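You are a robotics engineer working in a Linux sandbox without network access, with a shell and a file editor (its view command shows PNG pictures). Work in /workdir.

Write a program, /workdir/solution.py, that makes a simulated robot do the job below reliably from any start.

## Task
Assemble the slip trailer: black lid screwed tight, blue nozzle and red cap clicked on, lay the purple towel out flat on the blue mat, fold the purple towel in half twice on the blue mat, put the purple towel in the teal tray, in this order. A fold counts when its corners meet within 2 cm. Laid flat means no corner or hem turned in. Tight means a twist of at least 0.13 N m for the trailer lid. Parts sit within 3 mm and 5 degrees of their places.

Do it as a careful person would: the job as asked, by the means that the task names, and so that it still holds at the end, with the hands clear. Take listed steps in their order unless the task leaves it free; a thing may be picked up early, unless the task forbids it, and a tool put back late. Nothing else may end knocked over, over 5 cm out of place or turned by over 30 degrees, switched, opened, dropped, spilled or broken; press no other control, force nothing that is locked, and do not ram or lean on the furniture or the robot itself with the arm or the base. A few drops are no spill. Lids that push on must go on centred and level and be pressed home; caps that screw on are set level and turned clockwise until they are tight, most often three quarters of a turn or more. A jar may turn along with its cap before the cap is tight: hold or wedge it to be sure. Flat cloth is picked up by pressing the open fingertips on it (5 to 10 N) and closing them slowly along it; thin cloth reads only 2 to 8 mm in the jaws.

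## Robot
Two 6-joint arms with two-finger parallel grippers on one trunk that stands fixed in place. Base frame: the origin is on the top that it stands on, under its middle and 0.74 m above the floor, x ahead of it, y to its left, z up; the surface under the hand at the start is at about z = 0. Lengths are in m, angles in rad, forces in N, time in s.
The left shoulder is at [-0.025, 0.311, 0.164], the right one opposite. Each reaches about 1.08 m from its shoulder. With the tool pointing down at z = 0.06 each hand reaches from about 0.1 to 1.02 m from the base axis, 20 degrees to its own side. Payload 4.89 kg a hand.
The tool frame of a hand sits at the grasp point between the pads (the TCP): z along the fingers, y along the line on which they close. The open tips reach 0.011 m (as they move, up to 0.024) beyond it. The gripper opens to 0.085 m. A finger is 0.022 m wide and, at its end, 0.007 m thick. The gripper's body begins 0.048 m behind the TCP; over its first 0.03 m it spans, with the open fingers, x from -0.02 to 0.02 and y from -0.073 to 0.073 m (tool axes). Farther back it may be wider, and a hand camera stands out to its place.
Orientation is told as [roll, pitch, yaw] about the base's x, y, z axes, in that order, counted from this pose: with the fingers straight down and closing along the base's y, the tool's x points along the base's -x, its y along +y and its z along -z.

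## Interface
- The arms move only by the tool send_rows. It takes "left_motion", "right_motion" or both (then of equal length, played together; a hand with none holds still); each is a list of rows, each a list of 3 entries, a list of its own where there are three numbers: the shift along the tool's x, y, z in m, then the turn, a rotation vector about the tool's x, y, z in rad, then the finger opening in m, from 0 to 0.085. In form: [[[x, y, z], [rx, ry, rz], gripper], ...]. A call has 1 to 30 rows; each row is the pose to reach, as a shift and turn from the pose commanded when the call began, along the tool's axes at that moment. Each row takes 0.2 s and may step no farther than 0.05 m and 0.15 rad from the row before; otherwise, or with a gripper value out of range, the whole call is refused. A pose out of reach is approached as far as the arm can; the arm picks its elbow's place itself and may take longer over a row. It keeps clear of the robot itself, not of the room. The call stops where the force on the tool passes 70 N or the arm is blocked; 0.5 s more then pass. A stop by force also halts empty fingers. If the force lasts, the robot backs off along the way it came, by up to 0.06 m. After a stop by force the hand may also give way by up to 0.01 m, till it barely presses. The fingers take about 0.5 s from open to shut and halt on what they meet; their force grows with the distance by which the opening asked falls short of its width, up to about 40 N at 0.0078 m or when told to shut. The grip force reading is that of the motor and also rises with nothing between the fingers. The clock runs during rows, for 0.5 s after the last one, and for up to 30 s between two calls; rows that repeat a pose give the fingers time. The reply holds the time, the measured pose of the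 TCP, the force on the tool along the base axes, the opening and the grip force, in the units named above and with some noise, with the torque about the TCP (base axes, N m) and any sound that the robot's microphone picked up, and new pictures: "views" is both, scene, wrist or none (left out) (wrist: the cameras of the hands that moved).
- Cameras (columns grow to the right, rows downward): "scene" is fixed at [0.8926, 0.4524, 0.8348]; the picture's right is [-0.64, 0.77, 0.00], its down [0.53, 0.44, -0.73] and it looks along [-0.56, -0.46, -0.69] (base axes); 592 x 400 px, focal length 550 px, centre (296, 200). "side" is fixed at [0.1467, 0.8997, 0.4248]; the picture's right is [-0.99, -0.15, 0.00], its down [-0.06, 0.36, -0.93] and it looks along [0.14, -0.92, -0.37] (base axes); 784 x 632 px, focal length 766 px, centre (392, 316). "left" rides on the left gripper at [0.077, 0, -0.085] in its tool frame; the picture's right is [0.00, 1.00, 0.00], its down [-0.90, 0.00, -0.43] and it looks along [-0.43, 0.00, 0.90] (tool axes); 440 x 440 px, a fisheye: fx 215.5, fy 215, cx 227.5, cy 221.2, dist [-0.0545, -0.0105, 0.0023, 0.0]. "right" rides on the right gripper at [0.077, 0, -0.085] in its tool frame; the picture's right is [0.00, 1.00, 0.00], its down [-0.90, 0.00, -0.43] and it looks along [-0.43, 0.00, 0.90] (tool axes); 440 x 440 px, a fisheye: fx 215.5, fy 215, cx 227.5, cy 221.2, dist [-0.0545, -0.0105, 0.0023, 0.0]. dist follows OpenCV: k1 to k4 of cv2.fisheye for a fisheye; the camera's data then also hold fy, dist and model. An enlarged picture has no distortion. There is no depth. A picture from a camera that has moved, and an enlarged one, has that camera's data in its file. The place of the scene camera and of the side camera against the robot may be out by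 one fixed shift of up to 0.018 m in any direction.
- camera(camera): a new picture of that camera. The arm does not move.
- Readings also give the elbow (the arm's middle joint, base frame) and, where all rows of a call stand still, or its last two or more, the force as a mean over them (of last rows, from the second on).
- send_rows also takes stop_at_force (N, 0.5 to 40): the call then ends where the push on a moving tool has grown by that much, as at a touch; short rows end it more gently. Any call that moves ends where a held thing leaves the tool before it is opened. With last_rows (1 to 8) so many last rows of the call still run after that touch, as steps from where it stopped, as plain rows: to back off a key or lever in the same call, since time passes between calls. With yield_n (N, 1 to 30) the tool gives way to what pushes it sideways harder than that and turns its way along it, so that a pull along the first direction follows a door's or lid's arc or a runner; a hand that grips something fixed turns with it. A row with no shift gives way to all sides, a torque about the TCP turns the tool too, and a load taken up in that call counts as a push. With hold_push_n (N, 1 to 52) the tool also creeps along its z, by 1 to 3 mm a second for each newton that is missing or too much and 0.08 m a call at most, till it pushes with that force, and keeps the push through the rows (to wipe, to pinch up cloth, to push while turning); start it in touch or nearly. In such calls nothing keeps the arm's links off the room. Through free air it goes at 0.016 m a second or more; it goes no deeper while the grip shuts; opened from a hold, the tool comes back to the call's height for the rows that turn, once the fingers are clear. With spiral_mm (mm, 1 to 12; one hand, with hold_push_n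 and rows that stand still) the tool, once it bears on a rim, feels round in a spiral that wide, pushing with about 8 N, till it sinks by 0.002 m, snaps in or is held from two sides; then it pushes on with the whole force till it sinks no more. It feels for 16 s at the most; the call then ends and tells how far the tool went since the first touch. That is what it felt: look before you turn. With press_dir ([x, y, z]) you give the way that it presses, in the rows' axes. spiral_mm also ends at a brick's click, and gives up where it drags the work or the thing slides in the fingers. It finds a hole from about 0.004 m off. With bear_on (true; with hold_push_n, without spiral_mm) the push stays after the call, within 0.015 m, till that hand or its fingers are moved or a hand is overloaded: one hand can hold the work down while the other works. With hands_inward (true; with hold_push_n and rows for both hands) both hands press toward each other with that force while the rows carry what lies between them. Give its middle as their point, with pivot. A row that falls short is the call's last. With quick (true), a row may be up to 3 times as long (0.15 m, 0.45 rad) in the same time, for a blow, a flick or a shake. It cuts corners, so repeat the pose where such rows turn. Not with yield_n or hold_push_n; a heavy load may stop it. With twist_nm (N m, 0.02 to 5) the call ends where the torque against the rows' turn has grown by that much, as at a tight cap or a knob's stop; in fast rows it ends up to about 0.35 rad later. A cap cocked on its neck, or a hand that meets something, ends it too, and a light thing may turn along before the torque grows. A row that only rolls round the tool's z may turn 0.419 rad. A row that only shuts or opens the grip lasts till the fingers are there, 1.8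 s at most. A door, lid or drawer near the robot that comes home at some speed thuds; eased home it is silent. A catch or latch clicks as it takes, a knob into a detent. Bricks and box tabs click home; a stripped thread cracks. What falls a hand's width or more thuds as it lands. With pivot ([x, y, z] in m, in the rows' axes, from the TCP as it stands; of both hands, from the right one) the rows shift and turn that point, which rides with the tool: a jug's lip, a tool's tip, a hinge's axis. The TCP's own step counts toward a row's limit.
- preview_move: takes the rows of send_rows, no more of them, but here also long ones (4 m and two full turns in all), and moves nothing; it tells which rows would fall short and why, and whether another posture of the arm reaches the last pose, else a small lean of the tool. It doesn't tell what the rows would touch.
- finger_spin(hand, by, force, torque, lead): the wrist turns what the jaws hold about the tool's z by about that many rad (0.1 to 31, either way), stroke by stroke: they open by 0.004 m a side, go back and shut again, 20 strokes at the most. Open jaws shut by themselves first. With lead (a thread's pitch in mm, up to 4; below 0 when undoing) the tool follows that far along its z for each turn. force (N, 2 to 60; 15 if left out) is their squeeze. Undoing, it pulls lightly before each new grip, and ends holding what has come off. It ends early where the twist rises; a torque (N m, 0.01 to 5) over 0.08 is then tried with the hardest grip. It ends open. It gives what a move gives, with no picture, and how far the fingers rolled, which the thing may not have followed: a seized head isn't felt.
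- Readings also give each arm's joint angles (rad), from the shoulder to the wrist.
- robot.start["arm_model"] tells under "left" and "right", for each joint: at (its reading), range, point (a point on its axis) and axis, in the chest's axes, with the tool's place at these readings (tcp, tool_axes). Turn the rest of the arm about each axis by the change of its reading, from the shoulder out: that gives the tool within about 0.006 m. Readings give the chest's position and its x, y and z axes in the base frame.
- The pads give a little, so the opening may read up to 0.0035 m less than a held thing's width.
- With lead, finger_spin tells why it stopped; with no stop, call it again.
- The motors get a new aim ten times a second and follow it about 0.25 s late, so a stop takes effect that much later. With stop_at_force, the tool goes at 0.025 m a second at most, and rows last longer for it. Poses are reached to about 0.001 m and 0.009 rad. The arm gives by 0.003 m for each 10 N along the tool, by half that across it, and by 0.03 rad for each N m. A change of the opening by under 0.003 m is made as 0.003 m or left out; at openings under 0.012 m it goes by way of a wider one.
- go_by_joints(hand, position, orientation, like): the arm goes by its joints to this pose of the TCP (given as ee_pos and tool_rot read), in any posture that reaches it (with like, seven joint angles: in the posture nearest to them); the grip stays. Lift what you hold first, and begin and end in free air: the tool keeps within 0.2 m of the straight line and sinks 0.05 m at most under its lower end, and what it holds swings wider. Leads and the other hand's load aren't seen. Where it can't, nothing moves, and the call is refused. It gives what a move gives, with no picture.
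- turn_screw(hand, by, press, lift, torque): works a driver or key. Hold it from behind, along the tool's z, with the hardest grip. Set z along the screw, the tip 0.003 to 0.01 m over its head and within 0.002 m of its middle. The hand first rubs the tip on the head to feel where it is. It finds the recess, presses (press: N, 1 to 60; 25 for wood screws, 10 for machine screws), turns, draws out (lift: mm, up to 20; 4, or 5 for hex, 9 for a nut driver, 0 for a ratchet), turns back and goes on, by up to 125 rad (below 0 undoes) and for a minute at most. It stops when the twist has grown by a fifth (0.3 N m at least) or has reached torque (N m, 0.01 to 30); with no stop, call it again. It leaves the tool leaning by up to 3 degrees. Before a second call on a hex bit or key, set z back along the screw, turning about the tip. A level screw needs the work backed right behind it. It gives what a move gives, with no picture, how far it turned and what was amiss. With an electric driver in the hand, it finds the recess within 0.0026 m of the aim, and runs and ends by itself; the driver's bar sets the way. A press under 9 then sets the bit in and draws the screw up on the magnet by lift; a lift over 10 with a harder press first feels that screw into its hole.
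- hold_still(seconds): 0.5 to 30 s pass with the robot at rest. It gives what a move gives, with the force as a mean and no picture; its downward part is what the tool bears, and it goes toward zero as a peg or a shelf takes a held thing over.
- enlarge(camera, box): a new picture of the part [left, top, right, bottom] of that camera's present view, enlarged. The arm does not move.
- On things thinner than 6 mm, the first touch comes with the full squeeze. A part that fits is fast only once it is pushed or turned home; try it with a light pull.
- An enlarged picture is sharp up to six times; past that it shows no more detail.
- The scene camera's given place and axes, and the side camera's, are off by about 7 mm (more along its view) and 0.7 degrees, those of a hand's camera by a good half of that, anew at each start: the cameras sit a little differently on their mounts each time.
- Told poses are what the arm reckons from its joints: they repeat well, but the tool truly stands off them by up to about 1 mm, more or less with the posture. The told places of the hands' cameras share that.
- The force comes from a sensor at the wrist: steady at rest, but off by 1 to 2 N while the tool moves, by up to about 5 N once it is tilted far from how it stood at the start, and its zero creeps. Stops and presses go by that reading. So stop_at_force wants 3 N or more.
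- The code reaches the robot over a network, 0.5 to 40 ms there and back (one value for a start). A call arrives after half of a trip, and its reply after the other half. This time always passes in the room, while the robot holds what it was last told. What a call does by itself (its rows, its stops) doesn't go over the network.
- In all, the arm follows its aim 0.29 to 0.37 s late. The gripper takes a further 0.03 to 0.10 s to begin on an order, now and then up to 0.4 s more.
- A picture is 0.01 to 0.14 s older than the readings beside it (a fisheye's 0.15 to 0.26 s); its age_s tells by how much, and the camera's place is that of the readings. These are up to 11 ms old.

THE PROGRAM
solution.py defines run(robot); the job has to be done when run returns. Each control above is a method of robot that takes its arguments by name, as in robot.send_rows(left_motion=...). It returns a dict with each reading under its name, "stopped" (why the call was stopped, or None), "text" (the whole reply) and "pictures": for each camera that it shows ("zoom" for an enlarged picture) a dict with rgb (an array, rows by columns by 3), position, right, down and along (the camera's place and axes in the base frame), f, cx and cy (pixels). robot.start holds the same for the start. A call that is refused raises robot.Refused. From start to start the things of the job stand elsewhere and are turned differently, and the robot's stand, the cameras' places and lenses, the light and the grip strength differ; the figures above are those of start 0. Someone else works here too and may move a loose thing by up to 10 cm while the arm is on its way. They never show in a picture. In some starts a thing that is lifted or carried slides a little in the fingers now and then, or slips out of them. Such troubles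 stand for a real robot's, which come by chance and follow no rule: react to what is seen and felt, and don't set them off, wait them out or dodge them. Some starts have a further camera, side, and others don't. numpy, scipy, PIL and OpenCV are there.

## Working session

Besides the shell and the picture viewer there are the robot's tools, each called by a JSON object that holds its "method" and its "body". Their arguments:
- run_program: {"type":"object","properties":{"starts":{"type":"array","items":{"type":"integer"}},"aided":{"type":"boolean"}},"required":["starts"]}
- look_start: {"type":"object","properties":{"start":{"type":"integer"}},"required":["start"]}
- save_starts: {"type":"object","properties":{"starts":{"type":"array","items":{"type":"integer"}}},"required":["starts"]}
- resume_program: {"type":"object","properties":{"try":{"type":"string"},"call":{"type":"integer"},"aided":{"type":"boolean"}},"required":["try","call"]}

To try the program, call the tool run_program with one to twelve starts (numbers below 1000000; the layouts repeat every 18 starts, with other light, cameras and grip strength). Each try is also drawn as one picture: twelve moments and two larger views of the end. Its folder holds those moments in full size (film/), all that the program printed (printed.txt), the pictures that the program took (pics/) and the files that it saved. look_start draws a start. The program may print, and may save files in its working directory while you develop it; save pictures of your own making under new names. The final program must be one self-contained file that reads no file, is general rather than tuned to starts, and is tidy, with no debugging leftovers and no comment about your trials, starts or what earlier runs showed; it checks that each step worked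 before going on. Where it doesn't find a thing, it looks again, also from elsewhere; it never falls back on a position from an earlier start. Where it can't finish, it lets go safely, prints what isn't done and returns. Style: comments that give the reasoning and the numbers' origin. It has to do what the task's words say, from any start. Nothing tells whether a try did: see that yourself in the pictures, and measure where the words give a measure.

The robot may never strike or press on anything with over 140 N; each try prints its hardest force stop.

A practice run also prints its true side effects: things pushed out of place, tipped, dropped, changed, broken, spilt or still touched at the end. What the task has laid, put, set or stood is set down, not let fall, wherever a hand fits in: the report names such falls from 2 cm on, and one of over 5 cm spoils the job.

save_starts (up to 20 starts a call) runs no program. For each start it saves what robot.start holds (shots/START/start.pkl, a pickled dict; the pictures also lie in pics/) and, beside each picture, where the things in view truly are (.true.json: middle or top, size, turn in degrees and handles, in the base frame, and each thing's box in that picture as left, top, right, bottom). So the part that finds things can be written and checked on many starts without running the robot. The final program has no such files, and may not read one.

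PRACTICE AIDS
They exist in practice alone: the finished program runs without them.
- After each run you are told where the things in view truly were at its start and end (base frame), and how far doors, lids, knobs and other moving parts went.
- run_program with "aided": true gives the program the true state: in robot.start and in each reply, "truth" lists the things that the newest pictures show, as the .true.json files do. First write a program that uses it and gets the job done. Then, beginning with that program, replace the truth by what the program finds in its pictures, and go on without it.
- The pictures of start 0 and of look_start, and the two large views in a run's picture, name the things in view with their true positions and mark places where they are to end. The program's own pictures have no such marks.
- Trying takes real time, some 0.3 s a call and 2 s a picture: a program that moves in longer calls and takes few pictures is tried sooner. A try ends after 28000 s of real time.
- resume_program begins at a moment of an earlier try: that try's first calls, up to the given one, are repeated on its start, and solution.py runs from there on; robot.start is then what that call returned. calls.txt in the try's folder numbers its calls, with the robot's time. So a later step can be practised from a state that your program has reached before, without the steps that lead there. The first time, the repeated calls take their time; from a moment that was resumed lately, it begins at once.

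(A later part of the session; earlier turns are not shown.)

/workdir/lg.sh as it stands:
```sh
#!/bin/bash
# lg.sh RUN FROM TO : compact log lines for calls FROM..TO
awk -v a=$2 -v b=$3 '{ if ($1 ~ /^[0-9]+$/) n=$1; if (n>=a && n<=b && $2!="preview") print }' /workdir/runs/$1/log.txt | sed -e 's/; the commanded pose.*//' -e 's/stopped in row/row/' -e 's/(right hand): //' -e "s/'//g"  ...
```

```bash
cd /workdir && cat fin/c_views.py fin/e_table.py fin/y_survey.py; cat off.py
```

```text
# ---------------------------------------------------------------------------------------------
# Pictures
# ---------------------------------------------------------------------------------------------

CAMERA_PLACE = vec(0.077, 0, -0.085)  # in the tool frame, as told
CAMERA_AXES = np.array([[0, 1, 0], [-0.903, 0, -0.43], [-0.43, 0, 0.903]]).T


class View:
    """A picture and the camera that took it. `mount` is how far the camera truly sits off its
    told place: a shift and a rotation vector along its own axes."""

    def __init__(self, picture, mount=np.zeros(6)):
        self.picture = picture
        self.rgb = picture["rgb"]
        axes = np.array([picture["right"], picture["down"], picture["along"]], float).T
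        self.position = picture["position"] + axes @ mount[:3]
        self.axes = axes @ turn(mount[3:])
        self.focal = vec(picture["f"], picture.get("fy", picture["f"]))
        self.middle = vec(picture["cx"], picture["cy"]) - 0.5  # told from the first pixel's edge
        self.bend = picture["dist"] if picture.get("model") == "fisheye" else None

    def colours(self):
        """Red over green and blue over green, as logarithms, and the brightness. The two ratios
        hardly change with light and shadow; the 10 keeps the grain of dark pixels out of them."""
        soft = cv2.GaussianBlur(self.rgb.astype(np.float32), (0, 0), 0.8)
        red, green, blue = np.moveaxis(np.log(soft + 10), 2, 0)
        return red - green, blue - green, soft.max(axis=2)

    def ground(self):
        """For each pixel, the place on the table that lies behind it."""
        rows, columns = np.indices(self.rgb.shape[:2])
        return self.on_level(np.stack([columns, rows], -1))

    def project(self, points):
        local = (points - self.position) @ self.axes
        if self.bend is None:
            return self.middle + self.focal * local[..., :2] / np.maximum(local[..., 2:], 1e-6)
        radius = norm(local[..., :2]) + 1e-12
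        angle = np.arctan2(radius, local[..., 2])
        bent = angle * (1 + sum(k * angle ** (2 * n + 2) for n, k in enumerate(self.bend)))
        return self.middle + self.focal * local[..., :2] * (bent / radius)[..., None]

    def on_level(self, pixels, height=0.0):
        """Where the rays through these pixels meet a level plane."""
        plane = (np.asarray(pixels, float) - self.middle) / self.focal
        if self.bend is not None:
            plane = cv2.fisheye.undistortPoints(
                plane.reshape(-1, 1, 2), np.eye(3), np.asarray(self.bend, float)).reshape(plane.shape)
        rays = np.concatenate([plane, np.ones_like(plane[..., :1])], -1) @ self.axes.T
        reach = (height - self.position[2]) / np.minimum(rays[..., 2:], -1e-3)
        return self.position + reach * rays


def grown(mask, pixels):
    return cv2.dilate(mask.astype(np.uint8), np.ones((2 * pixels + 1,) * 2, np.uint8)) > 0


def cleaned(mask, pixels=1):
    """The mask without what is thinner than 2 * pixels + 1."""
    return grown(~grown(~mask, pixels), pixels)


def crossings(score, near):
    """The places within the mask `near` where `score` passes zero, to a fraction of a pixel."""
    found = []
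    for image, mask, order in ((score, near, [1, 0]), (score.T, near.T, [0, 1])):
        rows, columns = np.nonzero((image[:-1] * image[1:] < 0) & mask[:-1] & mask[1:])
        before, after = image[rows, columns], image[rows + 1, columns]
        found.append(np.column_stack([rows + before / (before - after), columns])[:, order])
    return np.concatenate(found)


def sample(image, pixels):
    """The image's values at these places."""
    columns, rows = np.moveaxis(np.round(pixels).astype(int), -1, 0)
    return image[rows.clip(0, image.shape[0] - 1), columns.clip(0, image.shape[1] - 1)]


def thinned(points, count):
    return points[:: max(1, len(points) // count)]


def patches(mask, smallest=12):
    """The outer contours of the mask's patches, the largest first."""
    contours, _ = cv2.findContours(mask.astype(np.uint8), cv2.RETR_EXTERNAL, cv2.CHAIN_APPROX_NONE)
    contours = [c[:, 0] for c in contours if cv2.contourArea(c) >= smallest]
    return sorted(contours, key=cv2.contourArea, reverse=True)


# The two colour ratios of the things, as the hand cameras show them (red, blue):
#   table (0.1, -0.35)   mat (-0.35, 0.27)   towel (0.35, 0.5)   tray (-1.2, 0)
#   nozzle (-0.9, 0.55)   cap (1.4, -0.35)   bottle (0, -0.12)
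# The limits below lie about halfway between a thing and what may be next to it.

def is_table(view):
    red, blue, light = view.colours
    return (blue < -0.2) & (abs(red - 0.1) < 0.2) & (light > 50)


def is_mat(view):
    red, blue, light = view.colours
    return (red < -0.12) & (blue > 0.12) & (blue > -0.35 * red) & (light > 50)


def is_tray(view):
    red, blue, light = view.colours
    return (red < -0.35) & (abs(blue) < -0.25 * red) & (blue < 0.2) & (light > 30)


def is_towel(view):
    red, blue, light = view.colours
    return (red > 0.03) & (blue > 0.18) & (blue > 0.75 * red) & (light > 30)


def mat_rim(view):
    """Pixels where the mat borders on the bare table."""
    red, blue, _ = view.colours
    mat, table = cleaned(is_mat(view), 2), cleaned(is_table(view), 2)
    if not mat.any() or not table.any():
        return np.zeros((0, 2))
    tint = blue - red
    halfway = (np.median(tint[mat]) + np.median(tint[table])) / 2
    return thinned(crossings(tint - halfway, grown(mat, 3) & grown(table, 3)), 300)


def forgiving(misses, scale):
    """Misses for a least-squares fit in which those far above `scale` count for little."""
    return np.sign(misses) * scale * np.sqrt(np.log1p((misses / scale) ** 2))


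def calibrate(views, mat):
    """The mount of a hand camera, and the mat, that best explain the mat's edges in all views.

    The camera sits some 4 mm and 0.4 degrees off its told place, more than the lid's thread
    forgives. That error turns with the hand and the mat does not, which tells the two apart."""
    rims = [mat_rim(view) for view in views]
    start = np.concatenate([np.zeros(6), mat, [0]])
    # How far off each may be: the mount, the mat, and the pixels by which blur moves an edge.
    spread = vec(0.004, 0.004, 0.006, 0.007, 0.007, 0.007, 0.02, 0.02, 0.05, 0.02, 0.02, 0.5)

    def misses(values):
        parts = []
        for view, rim in zip(views, rims):
            view = View(view.picture, values[:6])
            points = view.on_level(rim)
            pixel = norm(points - view.position) ** 2 / view.position[2] / view.focal[0]
            parts.append(Rectangle(*values[6:11]).outside(points) / pixel + values[11])
        return np.concatenate(parts)

    values = start
    for scale in (8.0, 2.0, 0.6):
        values = least_squares(lambda v: np.append(forgiving(misses(v), scale), (v - start) / spread),
                               values, x_scale=spread).x
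    return values[:6], Rectangle(*values[6:11]), np.median(abs(misses(values)))


class Eyes:
    """The two hand cameras. The fixed ones are too far away, and the arms hide much from them."""

    def __init__(self, arms):
        self.arms = arms
        self.mount = {hand: np.zeros(6) for hand in HANDS}

    def wide(self, hand):
        self.arms.wait()  # a picture is up to 0.26 s older than the pose that comes with it
        return View(self.arms.robot.camera(camera=hand)["pictures"][hand], self.mount[hand])

    def close(self, hand, point, radius, wait=True):
        """An enlarged picture of what lies within `radius` of `point`."""
        if wait:
            self.arms.wait()
        pose = self.arms.pose(hand)
        right, below, along = (pose.R @ CAMERA_AXES).T
        lens = dict(self.arms.robot.start["pictures"][hand]) if "pictures" in self.arms.robot.start and hand in self.arms.robot.start["pictures"] else dict(rgb=np.zeros((440,440,3)),f=215.5,fy=215,cx=227.5,cy=221.2,dist=[-0.0545,-0.0105,0.0023,0],model='fisheye')
        lens.update(position=pose.p + pose.R @ CAMERA_PLACE, right=right, down=below, along=along)
        view = View(lens, self.mount[hand])
        size = view.rgb.shape[0]
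        half = np.clip(view.focal[0] * math.atan(radius / norm(point - view.position)), 25, 110)
        u, v = np.clip(view.project(point), half, size - half)
        box = [int(round(edge)) for edge in (u - half, v - half, u + half, v + half)]
        reply = self.arms.robot.enlarge(camera=hand, box=box)
        return View(reply["pictures"]["zoom"], self.mount[hand])


# ---------------------------------------------------------------------------------------------
# What stands on the table, and how much room it leaves the hand
# ---------------------------------------------------------------------------------------------

PARKED = {LEFT: Pose(vec(0.38, 0.55, 0.35), down()), RIGHT: Pose(vec(0.45, -0.5, 0.33), down())}
ROBOT_FEET = vec([0.02, 0, 0.05], [0.06, -0.42, 0.08], [0.06, 0.42, 0.08])  # x, y, radius
TRAY_HEIGHT, TRAY_FLOOR, HEAP_HEIGHT = 0.04, 0.004, 0.075


def hand_balls(gap):
    """Balls (x, y, z, radius) in the tool frame that cover fingers, links, body and camera.
    The first four are the fingertips."""
    tip, half = fingertip(gap), gap / 2
    balls = [(x, side * (half + 0.0035), tip - 0.004, 0.005) for x in (-0.007, 0.007) for side in (-1, 1)]
    for side in (-1, 1):
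        balls += [(0, side * (half + 0.005), tip - 0.02, 0.011),
                  (0, side * (half + 0.014), tip - 0.042, 0.015),
                  (0, side * (0.047 + 0.12 * gap), -0.065, 0.019)]
    balls += [(0, 0, z, 0.038) for z in (-0.11, -0.15, -0.19)]
    return np.array(balls + [(0, 0, -0.065, 0.022), (*CAMERA_PLACE, 0.024)])


class Table:
    """The things seen so far, and the ways of the right hand among them."""

    def __init__(self, arms, eyes):
        self.arms, self.eyes = arms, eyes
        self.mat = self.tray = None
        self.heap = np.zeros((0, 3))  # points on the towel's outline
        self.parts = {}  # shape -> Part, for those that stand or lie on the table
        self.trailer_top = BOTTLE.length

    def holds(self, point):
        """Whether a point is in the working area: the mat, and the table to its right."""
        return (0 < point[0] < self.mat.corner(1, 0)[0] + 0.1
                and -0.72 < point[1] < self.mat.corner(0, 1)[1] + 0.02
                and (norm(ROBOT_FEET[:, :2] - point[:2]) > ROBOT_FEET[:, 2] + 0.02).all())

    def floor_at(self, point):
        return TRAY_FLOOR if self.tray and self.tray.outside(point) < 0 else 0.0

    def obstacles(self, without=None):
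        """Upright cylinders (x, y, radius, top). Two huge ones stand for the crowded bench
        beyond the mat and for the laundry to its left."""
        far = 50.0
        found = [(x, y, radius, 0.1 if y else 1.0) for x, y, radius in ROBOT_FEET]
        found += [(self.mat.corner(1, 0)[0] + 0.1 + far, 0, far, 0.2),
                  (0.4, self.mat.corner(0, 1)[1] + 0.03 + far, far, 0.12)]
        found += [(x, y, 0.02, HEAP_HEIGHT) for x, y, _ in self.heap]
        if self.tray:
            found += [(*self.tray.corner(*side)[:2], 0.004, TRAY_HEIGHT)
                      for s in np.linspace(-1, 1, 30) for side in ((s, 1), (s, -1), (1, s), (-1, s))]
        for shape, part in self.parts.items():
            if shape is without:
                continue
            x, y, z = part.centre
            if shape is BOTTLE:
                found += [(x, y, 0.027, 0.066), (x, y, 0.018, 0.088), (x, y, 0.009, self.trailer_top)]
            else:
                found += [(x, y, max(shape.radius, shape.length / 2), z + shape.length / 2)]
        return np.array(found)

    @staticmethod
    def room(pose, gap, obstacles, hand=RIGHT):
        """The least distance of a hand and its wrist from anything; below zero if the pose
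        collides, or if the arm would be folded, stretched or twisted to near its limits."""
        joints = arm_joints(hand, pose)
        if (joints is None or not 0.45 < joints[2] < 2.72 or math.sin(joints[4]) < 0.45
                or abs(joints[5]) > ROLL_RANGE):
            return -1.0
        balls = hand_balls(gap)
        middles = np.vstack([pose.p + balls[:, :3] @ pose.R.T, arm_shape(hand, joints)[1]])
        radii = np.append(balls[:, 3], [0.065] * 3)
        beside = norm(middles[:, None, :2] - obstacles[:, :2]) - obstacles[:, 2]
        above = middles[:, None, 2] - obstacles[:, 3]
        nearest = np.hypot(np.maximum(beside, 0), np.maximum(above, 0)).min(axis=1)
        # The table cannot have been moved, so only the wrist keeps its distance from it.
        return min((nearest - radii).min(), (middles[-3:, 2] - radii[-3:]).min(),
                   (middles[4:, 2] - radii[4:]).min() + 0.02)

    def go(self, poses, gap=None, without=None, deeper=0.0):
        """Take the right hand to the first of these poses that it can get to, and return that.

        It goes as low as is safe, so that a part which slips out of the fingers falls little."""
        obstacles = self.obstacles(without)
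        for goal in itertools.islice(poses, 12):
            heights = []
            for height in (0.07, 0.12, 0.16, 0.2, 0.28):
                way = round_the_base(RIGHT, at_least(self.arms.pose(RIGHT), height), at_least(goal, height))
                if all(self.room(way(s), gap or 0.04, obstacles) > 0.02 for s in np.linspace(0, 1, 25)):
                    heights.append(height)
            for height in sorted({*heights[:1], *heights[-1:]}) or [0.28]:
                if self.arms.reaches(RIGHT, goal, height, deeper):
                    self.arms.travel(RIGHT, goal, gap, height)
                    return goal
        raise OutOfReach("the right hand finds no way there")

    def joint_travel(self, pose):
        now, then = arm_joints(RIGHT, self.arms.pose(RIGHT)), arm_joints(RIGHT, pose)
        return 0.0 if now is None else abs(then - now).max()

    def look_down(self, point, height=0.14, yaws=None, slant=0.0, gap=None):
        """Bring the right camera above `point`, or `slant` short of it, or as near as it can go."""
        outward, obstacles = unit(flat(point - SHOULDER)), self.obstacles()
        place = CAMERA_PLACE + CAMERA_AXES @ self.eyes.mount[RIGHT][:3]
        options = []
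        for yaw, aside, lift in itertools.product(yaws or np.radians(np.arange(0, 360, 20)),
                                                  (0, 0.04, 0.08, 0.12), (0, 0.05)):
            camera = flat(point) - slant * toward(yaw) + aside * outward
            pose = Pose(camera - flat(down(yaw) @ place) + (height + lift) * UP, down(yaw))
            if self.room(pose, gap or self.arms.opening[RIGHT], obstacles) > 0.012:
                options.append((60 * aside + 10 * lift + 0.3 * self.joint_travel(pose), pose))
        return self.go(best_first(options), gap)

    # -- finding things --

    def find_mat(self, hand):
        """Look at the table from high up, from another place each time, till the mat is seen."""
        for x, y in ((0.47, 0.1), (0.55, 0.2), (0.4, 0.0)):
            self.arms.travel(hand, Pose(vec(x, y, 0.36), down()), OPEN)
            view = self.eyes.wide(hand)
            for pixels in patches(cleaned(is_mat(view), 2), 5000)[:1]:
                box = Rectangle.around(view.on_level(pixels))
                if 0.3 < box.width and box.length < 0.8:
                    if abs(box.yaw) > math.pi / 4:  # its first side is to be the one along x
                        box = Rectangle(box.x, box.y, box.yaw % math.pi - math.pi / 2, box.width, box.length)
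                    self.mat = box
                    return view
        raise Trouble("the blue mat is not to be seen")

    def calibrate(self, hand, views):
        mount, mat, miss = calibrate(views, self.mat)
        if miss > 0.5:
            raise Trouble(f"the {hand} camera's views of the mat do not agree")
        self.eyes.mount[hand], self.mat = mount, mat

    def note_tray(self, view):
        for pixels in patches(cleaned(is_tray(view), 1), 2000):
            box = Rectangle.around(view.on_level(cv2.convexHull(pixels)[:, 0], TRAY_HEIGHT))
            if self.holds(box.centre) and 0.18 < box.width and box.length < 0.34:
                self.tray = box
                return True
        return False

    def note_heap(self, view):
        for pixels in patches(cleaned(is_towel(view), 1), 1000):
            points = view.on_level(thinned(pixels, 30), 0.02)
            if self.holds(points.mean(axis=0)):
                self.heap = np.vstack([points, (points + points.mean(axis=0)) / 2])
                return

    def sightings(self, view, shape):
        """Where this view shows something of the shape's colour and size."""
        boxes = [box for _, box in outlines(view, shape, self.mat, shape.length / 3 if shape is not BOTTLE else 0.045)]
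        bottle = self.parts.get(BOTTLE) if shape is not BOTTLE else None
        return [box.centre for box in boxes if self.holds(box.centre)
                and not (bottle and bottle.outside(view, view.project(box.centre + shape.length / 3 * UP)[None])[0] < 0)]

    def note_things(self, view):
        """Bring the places of the tray and the loose parts up to date from a wide view."""
        self.note_tray(view)
        for shape in list(self.parts):
            places = self.sightings(view, shape)
            if len(places) == 1 and norm(places[0] - flat(self.parts[shape].centre)) > 0.015:
                self.parts[shape] = shape.standing(*places[0][:2])

    def search_views(self):
        """Views that between them cover the working area, the strip beside the mat first."""
        side = self.mat.corner(0, -1)[1]
        for x, y, yaw in ((0.42, side - 0.08, 0.0), (0.55, side - 0.12, 1.3), (0.36, side, -1.3),
                          (0.5, self.mat.y, 0.0), (0.5, -0.55, 0.0), (0.3, self.mat.y, 1.3)):
            try:
                self.go([Pose(vec(x, y, 0.3), down(yaw))], OPEN if self.arms.gap(RIGHT) < 0.005 else None)
            except OutOfReach:
                continue
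            yield self.eyes.wide(RIGHT)

    def places(self, shape):
        """Where a part may be: where it was last seen, then wherever a search turns it up."""
        if shape in self.parts:
            yield flat(self.parts[shape].centre)
        for view in self.search_views():
            self.note_things(view)
            yield from self.sightings(view, shape)


def best_first(options):
    return [pose for _, pose in sorted(options, key=lambda option: option[0])]


def survey(table):
    """Find the mat, calibrate both cameras on its edges, and note what stands where."""
    arms, eyes = table.arms, table.eyes
    arms.travel(RIGHT, PARKED[RIGHT], OPEN)
    views = [table.find_mat(LEFT)]
    for along, across, height, yaw in ((0.4, -0.4, 0.25, 1.5), (0.1, 0.3, 0.15, 1.5), (0.5, -0.3, 0.17, -1.5)):
        arms.travel(LEFT, Pose(table.mat.corner(along, across) + height * UP, down(yaw)), height=0.15)
        views.append(eyes.wide(LEFT))
    table.calibrate(LEFT, views)
    overview = View(views[0].picture, eyes.mount[LEFT])
    table.note_heap(overview)
    arms.travel(LEFT, PARKED[LEFT])

    # The right hand does the fine work, so it also sees one corner from close by, from three sides.
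    corner = table.mat.corner(1, -1)
    ahead = heading(corner - SHOULDER)
    views = []
    for yaw in (ahead + 2.0, ahead, ahead - 2.0):
        arms.travel(RIGHT, Pose(corner + 0.06 * toward(yaw) + 0.15 * UP, down(yaw)), height=0.15)
        views += [eyes.wide(RIGHT), eyes.close(RIGHT, corner, 0.08, wait=False)]
    high = list(itertools.islice(table.search_views(), 1))
    table.calibrate(RIGHT, views + high)
    for view in (overview, View(high[0].picture, eyes.mount[RIGHT])):
        table.note_tray(view)
        for shape in (BOTTLE, LID, NOZZLE, CAP):
            for place in table.sightings(view, shape)[:1]:
                table.parts[shape] = shape.standing(*place[:2])


# offline helpers
import sys,glob,pickle
sys.path.insert(0,'/workdir')
from lib import *
def load(run,tag=None,cam=None,kind=None):
    out=[]
    for f in sorted(glob.glob('/workdir/runs/%s/d/*.pkl'%run)):
        d=pickle.load(open(f,'rb')); d['file']=f
        k='wide' if d['pic'].get('model')=='fisheye' else 'zoom'
        if (tag is None or d['tag']==tag or (isinstance(tag,tuple) and d['tag'] in tag)) and cam in (None,d['cam']) and kind in (None,k): out.append(d)
    return out
def sheet(ims,cols,size,out='/workdir/v/m.png'):
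    ims=[cv2.resize(np.ascontiguousarray(i if i.ndim==3 else np.dstack([i]*3)).astype(np.uint8),(size,int(size*i.shape[0]/i.shape[1])),interpolation=cv2.INTER_AREA) for i in ims]
    h=max(i.shape[0] for i in ims); W=np.zeros((h*((len(ims)+cols-1)//cols),size*cols,3),np.uint8)
    for k,i in enumerate(ims): W[k//cols*h:k//cols*h+i.shape[0],k%cols*size:(k%cols+1)*size]=i
    cv2.imwrite(out,W[...,::-1])
RUNS=['040_start%d'%s for s in (0,4,6,15,19,21,29,32)]
from layouts import things
def world(s):
    class R: start=pickle.load(open('/workdir/shots/%d/start.pkl'%s,'rb'))
    tr=things(s); g=lambda n: vec(*(tr[n].get('centre') or tr[n]['top']))
    T=Table(Arms(R),None); m=g('blue mat') if 'blue mat' in tr else g('purple towel')+vec(.12,-.047,0)
    T.mat=Rectangle(m[0],m[1],0,.48,.55); T.tray=Rectangle(*g('teal tray')[:2],math.radians(tr['teal tray']['yaw']),.29,.23)
    return T,g
import re as _re
def mounts(run):
    l=[l for l in open('/workdir/runs/%s/log.txt'%run) if l.startswith('SURVEY')][0]
    return {h:np.array([float(x) for x in _re.search(r"'%s': array\(\[([^\]]*)\]"%h,l).group(1).split(',')]) for h in HANDS}
def pic(run,n): return pickle.load(open('/workdir/runs/%s/d/%03d.pkl'%(run,n),'rb'))
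def view(run,n):
    d=pic(run,n); return View(d['pic'],mounts(run)[d['cam']])
def rect(v,c,half,px=1000,h=0.006,yaw=0):
    n=int(2*half*px); a=(np.arange(n)-n/2)/px
    P=flat(c)+h*UP+(-a[:,None,None])*toward(yaw)+(-a[None,:,None])*left_of(toward(yaw))
    uv=v.project(P).astype(np.float32)
    return cv2.remap(v.rgb,uv[...,0],uv[...,1],cv2.INTER_CUBIC)
def stretch(im):
    g=im.astype(np.float32); lo,hi=np.percentile(g,(1,99.5)); return np.clip((g-lo)/(hi-lo)*255,0,255).astype(np.uint8)
def scat(plots,cols=4,size=330):
    """plots: {title:[(x,y,col)]}"""
    ims=[]; C=dict(g=(0,160,0),y=(230,160,0),r=(220,0,0),b=(0,0,220))
    for t,P in plots.items():
        im=np.full((size,size,3),255,np.uint8); A=np.array([p[:2] for p in P],float); lo,hi=A.min(0),A.max(0); hi=hi+1e-9
        m=lambda x,y:(int(40+(x-lo[0])/(hi[0]-lo[0])*(size-50)),int(size-25-(y-lo[1])/(hi[1]-lo[1])*(size-50)))
        for ax in (0,1):
            st=10**np.floor(np.log10((hi-lo)[ax]/2.5)); st*=[1,2,5][int(np.searchsorted([7,14],(hi-lo)[ax]/st))]
            for v in np.arange(np.ceil(lo[ax]/st)*st,hi[ax],st):
                a,b=(m(v,lo[1]),m(v,hi[1])) if ax==0 else (m(lo[0],v),m(hi[0],v)); cv2.line(im,a,b,(220,220,220))
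                cv2.putText(im,'%g'%round(v,4),(a[0]-10,size-8) if ax==0 else (2,a[1]+4),0,0.38,(0,0,0))
        for x,y,c in P: cv2.circle(im,m(x,y),2,C[c],-1)
        cv2.putText(im,t,(45,14),0,0.5,(0,0,0)); ims.append(im)
    sheet(ims,cols,size)
```

```bash
cd /workdir && grep -n -E "TIP|TRAIL|PEAK|ANGLES|PINCH|TROUBLE|>>" runs/070_start65/log.txt | cut -c1-170 | grep -v "stopped in row [0-9]* (.*touch" | head -60; echo; ./lg.sh 070_start70 158 181
```

```text
30:TIP [0.4303 0.156  0.    ] [ 0.9787  0.2055 -0.    ]
35:    >> ["stopped in row 12 (left hand): the force on the tool changed by as much as was asked; the commanded pose now lies on the row's line, as far along as the tool 
37:PINCH [(0.004, 24.5)]
44:TRAIL [ 0.4287 -0.0839  0.    ] [-0.0784 -0.9969 -0.    ] 0.45777043909817305
50:    >> ["stopped in row 6 (right hand): the force on the tool changed by as much as was asked; the commanded pose now lies on the row's line, as far along as the tool 
52:PINCH [(0.0079, 15.2)]
64:PEAK [0.6545 0.033  0.    ] [0.5752 0.0431 0.    ] 0.45259269865623525
69:    >> ["stopped in row 6 (right hand): the force on the tool changed by as much as was asked; the commanded pose now lies on the row's line, as far along as the tool 
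71:PINCH [(0.0072, 16.5)]
89:ANGLES [130. 120. 119.  54.] [0.0036 0.0206 0.0425 0.0029]
95:    >> ["stopped in row 7 (right hand): the force on the tool changed by as much as was asked; the commanded pose now lies on the row's line, as far along as the tool 
106:ANGLES [128. 175. 103.  51.] [0.0037 0.0077 0.1072 0.0045]
111:    >> ["stopped in row 7 (right hand): the force on the tool changed by as much as was asked; the commanded pose now lies on the row's line, as far along as the tool
122:ANGLES [130. 171. 102.  55.] [0.0011 0.0072 0.0439 0.0103]
128:    >> ["stopped in row 7 (right hand): the force on the tool changed by as much as was asked; the commanded pose now lies on the row's line, as far along as the tool
139:ANGLES [130. 165. 104.  55.] [0.0001 0.0085 0.0397 0.005 ]
144:    >> ["stopped in row 7 (right hand): the force on the tool changed by as much as was asked; the commanded pose now lies on the row's line, as far along as the tool
155:ANGLES [126. 175.  83.  51.] [0.0033 0.0044 0.0386 0.012 ]
156:TROUBLE the towel does not lie flat

158 l t 289.4 [.5392,.1669,.12] [.0,-.597,-2.354] F [-.1,1.2,-.5] T [-.21,.04,.05] gap .0853 .0 
159 l t 291.9 [.5474,.1465,.1195] [.002,-.604,3.138] F [-.6,1.3,.4] T [-.2,-.1,.07] gap .0853 .0 
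160 l t 293.0 [.5468,.1459,.0532] [.002,-.606,3.138] F [-.1,.5,.8] T [-.11,-.09,.03] gap .0853 .2 
162 enlarge {camera: left,box: [164,176,287,298]} f2c
163 l t 295.8 [.5473,.1457,.2] [.002,-.602,3.139] F [-.3,.7,.2] T [-.14,-.03,.03] gap .0853 .1 
164 l t 30.1 [.5072,.4013,.2782] [-.263,-.127,-1.492] F [.2,.6,.3] T [-.08,.0,-.01] gap .0853 .0 
165 l t 304.2 [.3803,.5501,.3502] [.002,.002,-.002] F [.3,-.1,.1] T [.01,.03,-.03] gap .0853 .1 
166 r t 309.7 [.4731,.1264,.1994] [-.403,-.002,-.017] F [-.4,-.8,-.8] T [.01,-.09,-.01] gap .0725 .0 
167 r t 31.9 [.4694,.1266,.1382] [-.405,-.002,-.017] F [-.6,.2,-.7] T [-.11,-.12,.02] gap .0725 .0 
168 r t 312.8 [.4702,.1277,.058] [-.403,-.002,-.017] F [-.3,.1,.0] T [-.07,-.06,.01] gap .0725 .1 
169 r t 313.9 [.4691,.127,.0591] [-.403,-.002,-.017] F [.0,-.1,-.6] T [-.07,-.03,-.01] gap .0725 .0 
170 r t 316.3 [.4695,.1271,.0304] [-.401,-.002,-.017] F [-.7,-.6,.0] T [-.05,-.1,.02] gap .0725 .1 {stop_at_force: 3.0}
    >> ["row 9 the force on the tool changed by as much as was asked
171 r t 32.1 [.4686,.0966,.0312] [-.403,-.004,-.017] F [-.1,2.4,6.0] T [-.18,-.11,.03] gap .018 13.6 {hold_push_n: 10}
PINCH [(.018,13.6)]
172 r t 323.8 [.4678,-.0105,.185] [-.4,-.001,-.018] F [-.8,.0,-1.5] T [-.07,-.14,.02] gap .0175 9.0 
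LIFTED .0175 9.0
173 r t 325.7 [.4677,-.0102,.3446] [-.4,-.001,-.018] F [-.5,.0,-1.8] T [-.09,-.11,-.01] gap .0175 9.1 
174 r t 332.7 [.219,-.3955,.3433] [-.399,-.005,-1.644] F [-.6,-.4,-1.5] T [.0,.0,-.03] gap .016 .0 
    >> [row 30 the held thing left the tool
TROUBLE a move ended early (row 30 the held thing left the tool
176 l t 335.2 [.3807,.5501,.3504] [.002,.002,-.002] F [.5,-.1,.3] T [.01,.05,-.03] gap .0395 .0 
177 r t 339.7 [.4199,.0242,.3431] [.0,.0,-.003] F [-.4,.3,-.9] T [-.04,-.09,-.01] gap .016 .0 
178 r t 342.6 [.4205,.0244,.0599] [.0,.0,-.003] F [-.9,.3,-.2] T [-.05,-.14,.0] gap .016 .2 
179 r t 343.9 [.4205,.0244,.0598] [.0,.0,-.003] F [-.9,.7,-.2] T [-.11,-.13,.01] gap .04 .0 
180 r t 345.6 [.42,.0244,.2005] [.0,.0,-.003] F [-.5,.3,-.9] T [-.05,-.07,-.01] gap .04 .1 
181 r t 35.4 [.4516,-.5,.3299] [.0,.002,-.003] F [.3,.7,-.7] T [-.12,.03,-.02] gap .0848 .1 
```

View /workdir/runs/070_start65/film.png

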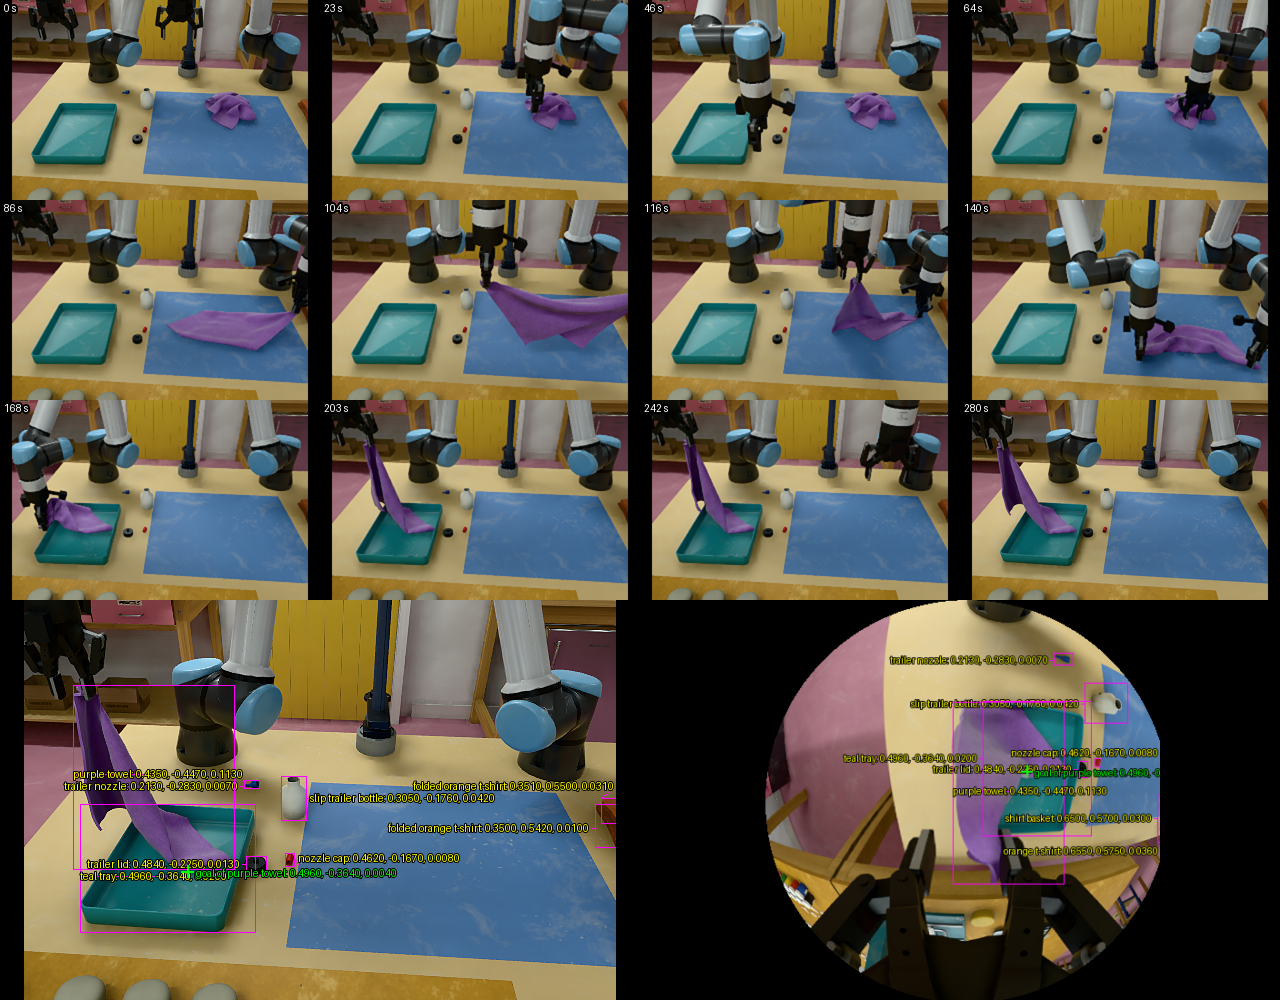

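```bash
cd /workdir && cat an_cyc.py; for s in 62 63 64 66 67 68 69 70 71 72 73; do echo $s $(grep -o "'cgap': [0-9]*" runs/070_start$s/log.txt | head -1) $(grep -E "^PINCH" runs/070_start$s/log.txt | tail -1) $(grep LIFTED runs/070_start$s/log.txt) $(grep -A8 LIFTED runs/070_start$s/log.txt | grep -o "gap [0-9.]* [0-9.]*" | tr '\n' ' '); done; ./lg.sh 070_start65 34 56
```

```text
import sys,glob,json,re,ast,numpy as np
def rows(*runs):
    out=[]
    for run in runs:
      for d in sorted(glob.glob(f'/workdir/runs/{run}_start*'),key=lambda s:int(s.split('start')[-1])):
        try: Rs=[json.loads(l) for l in open(d+'/res.txt')]
        except OSError: continue
        logs=open(d+'/log.txt').read().split('CYCLE ')[1:]
        for R,L in zip(Rs,logs):
            R['run']=d.split('/')[-1]; R['start']=int(d.split('start')[-1]); R['log']=L; R['trails']=L.count('TRAIL')
            g=re.findall(r'GAPS (\[.*\])',L); R['gaps']=ast.literal_eval(g[0]) if g else None
            g=re.findall(r'LIFTED ([\d.]+)',L); R['lift']=float(g[0]) if g else None
            if 'flat' in R:
                F=np.array(R['flat']['C']); O=np.array(R['flat']['o']['c']); i=[int(np.argmin(np.linalg.norm(F[:,:2]-c,axis=1))) for c in O]; R['idx']=i
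                T=F[i]; al=(T[2:].mean(0)-T[:2].mean(0))[:2]; al/=np.linalg.norm(al); R['skew']=500*((T[1]-T[0])[:2]@al+(T[2]-T[3])[:2]@al)
                D,C,B,A=i
                if 'hung' in R:
                    H=1e3*np.array(R['hung']['C']); R['hang']=np.array([H[D,2]-H[C,2],H[A,2]-H[B,2]])
                    P=np.array(R['pinched']['p']); R['bias']=1e3*np.array([P[0,1]-T[:2,1].mean(),P[1,1]-T[2:,1].mean()])
                if 'f1' in R:
                    G=1e3*np.array(R['f1']['C']); R['far']=(G[B]-G[A])[:2]; R['near']=(G[C]-G[D])[:2]; R['s']=(R['far'][0]+R['near'][0])/2
                for tag,yaw in (('f2',0),('tray',R.get('yaw',0))):
                    if tag in R:
                        G=1e3*np.array(R[tag]['C'])[:,:2]; M=np.array([[np.cos(yaw),np.sin(yaw)],[-np.sin(yaw),np.cos(yaw)]])
                        R[tag+'r']=(G[[B,C,D]]-G[A])@M.T; R[tag+'x']=np.linalg.norm(G[:,None]-G[None],axis=-1).max()
            out.append(R)
    return out
f=lambda a:','.join('%d'%round(x) for x in np.ravel(a))
def reg(Rs,y,keys,name):
    Rs=[R for R in Rs if y(R) is not None]
    if len(Rs)<len(keys)+3: return
    get=lambda R,k:R['V'][k] if k in R['V'] else R[k]
    Xm=np.array([[get(R,k) for k in keys] for R in Rs],float); mu=Xm.mean(0); Xm=np.column_stack([np.ones(len(Rs)),Xm-mu]); Y=np.array([y(R) for R in Rs]); w=np.ones(len(Y))
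    for _ in range(20):
        b=np.linalg.lstsq(Xm*w[:,None],Y*w,rcond=None)[0]; r=Y-Xm@b; sd=1.48*np.median(abs(r))+.3; w=1/np.sqrt(1+(r/(2*sd))**2)
    se=sd*np.sqrt(np.diag(np.linalg.pinv(Xm.T@Xm)))
    print(name,'n',len(Y),'mean %.1f sd %.1f |'%(b[0],sd),' '.join('%s %.2f±%.2f'%(k,x,e) for k,x,e in zip(keys,b[1:],se[1:])))
if __name__=='__main__':
    for R in rows(*sys.argv[1:]):
        s='%2d.%d %s t%d'%(R['start'],R['cycle'],','.join(str(v) for v in R['V'].values()),R['trails'])
        if 'flat' in R: s+=' i%s o%.2f k%d'%(''.join(map(str,R['idx'])),R['flat']['open'],R['skew'])
        if 'hang' in R: s+=' b%s h%s'%(f(R['bias']),f(R['hang']))
        if 'f1' in R: s+=' |g%s s%d ov%s'%(f(np.array(R['gaps'] or [0])*1e4),round(R['s']),f([R['near'][1],R['far'][1]]))
        for t in('f2','tray'):
            if t in R: s+=' |%s/%s=%.0f'%(f(R[t+'r'][:,0]),f(R[t+'r'][:,1]),R[t+'x'])
        if R['lift']: s+=' L%d'%(R['lift']*1e4)
        print(s.replace('0.','.') if 0 else s,R.get('err',''))
62 'cgap': 19 PINCH [(0.0196, 4.5)] LIFTED 0.0191 3.2 gap 0.0191 3.2 gap 0.0187 1.9 gap 0.0187 1.3 gap 0.0187 1.3 gap 0.0187 1.1 gap 0.0807 0.0 gap 0.0807 0.0
63 'cgap': 19 PINCH [(0.0203, 7.0)] LIFTED 0.0191 2.6 gap 0.0191 2.7 gap 0.0188 1.9 gap 0.0188 1.5 gap 0.0188 1.9 gap 0.0188 1.9 gap 0.0809 0.0 gap 0.0809 0.1
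64 'cgap': 19 PINCH [(0.0208, 4.8)] LIFTED 0.02 1.7 gap 0.02 2.1 gap 0.0197 1.4 gap 0.0197 1.3 gap 0.0197 1.2 gap 0.0197 0.9 gap 0.0799 0.1 gap 0.0799 0.1
66 'cgap': 16 PINCH [(0.0167, 14.4)] LIFTED 0.0167 6.3 gap 0.0167 6.7 gap 0.0163 3.9 gap 0.0163 4.0 gap 0.0163 4.4 gap 0.0163 4.1 gap 0.0802 0.0 gap 0.0802 0.0
67 'cgap': 16 PINCH [(0.0176, 8.4)] LIFTED 0.0168 5.0 gap 0.0168 5.2 gap 0.0164 4.1 gap 0.0164 3.8 gap 0.0164 3.8 gap 0.0164 3.8 gap 0.0804 0.1 gap 0.0804 0.1
68 'cgap': 19 PINCH [(0.0199, 6.4)] LIFTED 0.0191 2.0 gap 0.0191 2.2 gap 0.0187 1.3 gap 0.0187 1.6 gap 0.0187 1.7 gap 0.0187 1.8 gap 0.08 0.1 gap 0.08 0.1
69 'cgap': 16 PINCH [(0.0175, 11.2)] LIFTED 0.0173 5.9 gap 0.0173 5.9 gap 0.0168 3.8 gap 0.0168 4.2 gap 0.0168 4.1 gap 0.0168 3.8 gap 0.08 0.1 gap 0.08 0.1
70 'cgap': 16 PINCH [(0.018, 13.6)] LIFTED 0.0175 9.0 gap 0.0175 9.1 gap 0.016 0.0 gap 0.0395 0.0 gap 0.016 0.0 gap 0.016 0.2 gap 0.04 0.0
71 'cgap': 16 PINCH [(0.0176, 8.5)] LIFTED 0.0168 5.1 gap 0.0168 5.0 gap 0.0155 5.2 gap 0.0155 4.9 gap 0.0155 5.0 gap 0.0155 5.2 gap 0.0804 0.1 gap 0.0804 0.0
72 'cgap': 19 PINCH [(0.0212, 6.5)] LIFTED 0.02 3.9 gap 0.02 3.3 gap 0.0196 2.0 gap 0.0196 2.2 gap 0.0196 1.9 gap 0.0196 2.4 gap 0.0808 0.0 gap 0.0808 0.0
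73 'cgap': 19 PINCH [(0.0191, 6.0)] LIFTED 0.0187 3.6 gap 0.0187 4.2 gap 0.0184 2.7 gap 0.0184 2.1 gap 0.0184 2.6 gap 0.0184 2.8 gap 0.0803 0.0 gap 0.0803 0.0
34 l t 58.9 [.4968,.1269,.3137] [.0,-.002,.0] F [.9,.6,-1.5] T [-.05,.14,.02] gap .0853 .1 
36 camera {camera: left} flat
TIP [.4303 .156  .    ] [ .9787  .2055 -.    ]
37 l t 61.5 [.4102,.1521,.2008] [.0,.004,.209] F [.6,-.7,-.4] T [.09,.1,.01] gap .0396 .0 
38 l t 62.6 [.4108,.1516,.1423] [.002,.005,.207] F [1.0,.3,-.9] T [-.03,.16,.03] gap .0396 .0 
39 l t 64.5 [.411,.1522,.0625] [.0,.004,.207] F [1.6,-.1,-.5] T [.02,.22,.02] gap .0396 .0 
40 l t 67.4 [.4108,.1519,.0263] [.0,.005,.207] F [.3,.1,.5] T [.0,.13,.02] gap .04 .6 {stop_at_force: 3.0}
    >> ["row 12 (left hand): the force on the tool changed by as much as was asked
41 l t 7.6 [.4119,.1517,.0269] [-.005,-.002,.209] F [-.2,1.4,9.8] T [-.05,.1,.01] gap .004 24.5 {hold_push_n: 10}
PINCH [(.004,24.5)]
42 l t 75.1 [.3608,.1548,.5166] [.007,.007,.175] F [.8,-.5,-2.1] T [.03,.08,.01] gap .004 24.5 
43 l t 79.0 [.4187,-.0236,.5202] [.002,-.002,1.562] F [1.9,-.2,-1.8] T [.02,.29,-.07] gap .0036 25.2 
44 l t 8.8 [.4188,-.0235,.4699] [-.002,.0,1.566] F [.7,.0,-1.6] T [.0,.11,-.08] gap .0036 25.0 
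45 l t 85.5 [.4184,.366,.1092] [-.002,.002,1.566] F [.9,-.6,-1.1] T [.06,.12,-.04] gap .004 24.4 
46 r t 89.8 [.4191,-.0327,.2499] [.0,-.004,-1.571] F [-.3,-.2,.0] T [.02,-.05,.0] gap .04 .0 
48 camera {camera: right} flat
TRAIL [ .4287 -.0839  .    ] [-.0784 -.9969 -.    ] .45777043909817305
49 r t 91.9 [.4303,-.0622,.2] [.003,.005,-1.648] F [-.3,.0,.1] T [.0,-.03,.01] gap .04 .1 
50 r t 93.0 [.4299,-.0619,.1177] [.003,.004,-1.648] F [-.1,.1,.5] T [-.02,-.02,.0] gap .04 .1 
51 r t 94.8 [.4308,-.0615,.0365] [.003,.004,-1.648] F [.3,.1,.1] T [-.03,.03,.0] gap .04 .2 
52 r t 95.9 [.4309,-.0626,.0377] [.003,.004,-1.648] F [-.2,.1,.2] T [-.02,-.03,.0] gap .04 .0 
53 r t 97.6 [.4306,-.0626,.0264] [.003,.004,-1.648] F [-.5,-.1,2.7] T [-.04,-.05,.0] gap .04 .1 {stop_at_force: 3.0}
    >> ["row 6 the force on the tool changed by as much as was asked
54 r t 10.8 [.4304,-.0619,.0274] [-.005,.005,-1.655] F [-1.1,1.8,8.4] T [.08,.37,.02] gap .0079 15.2 {hold_push_n: 10}
PINCH [(.0079,15.2)]
55 l t 103.9 [.5887,.347,.2995] [-.002,.002,1.566] F [1.1,.0,-1.4] T [-.04,.15,-.05] gap .0036 24.7 
55 r t 103.9 [.5868,-.0875,.2972] [-.003,-.005,-1.571] F [-.1,.2,-.4] T [-.21,.3,-.16] gap .0076 14.4 
56 l t 105.8 [.5889,.3465,.2355] [-.002,.002,1.566] F [1.7,-.8,-.6] T [.06,.24,-.04] gap .0036 24.9 
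56 r t 105.8 [.5874,-.0878,.2349] [-.002,-.005,-1.571] F [.3,.3,-.2] T [-.2,.37,-.15] gap .0076 14.7 
```

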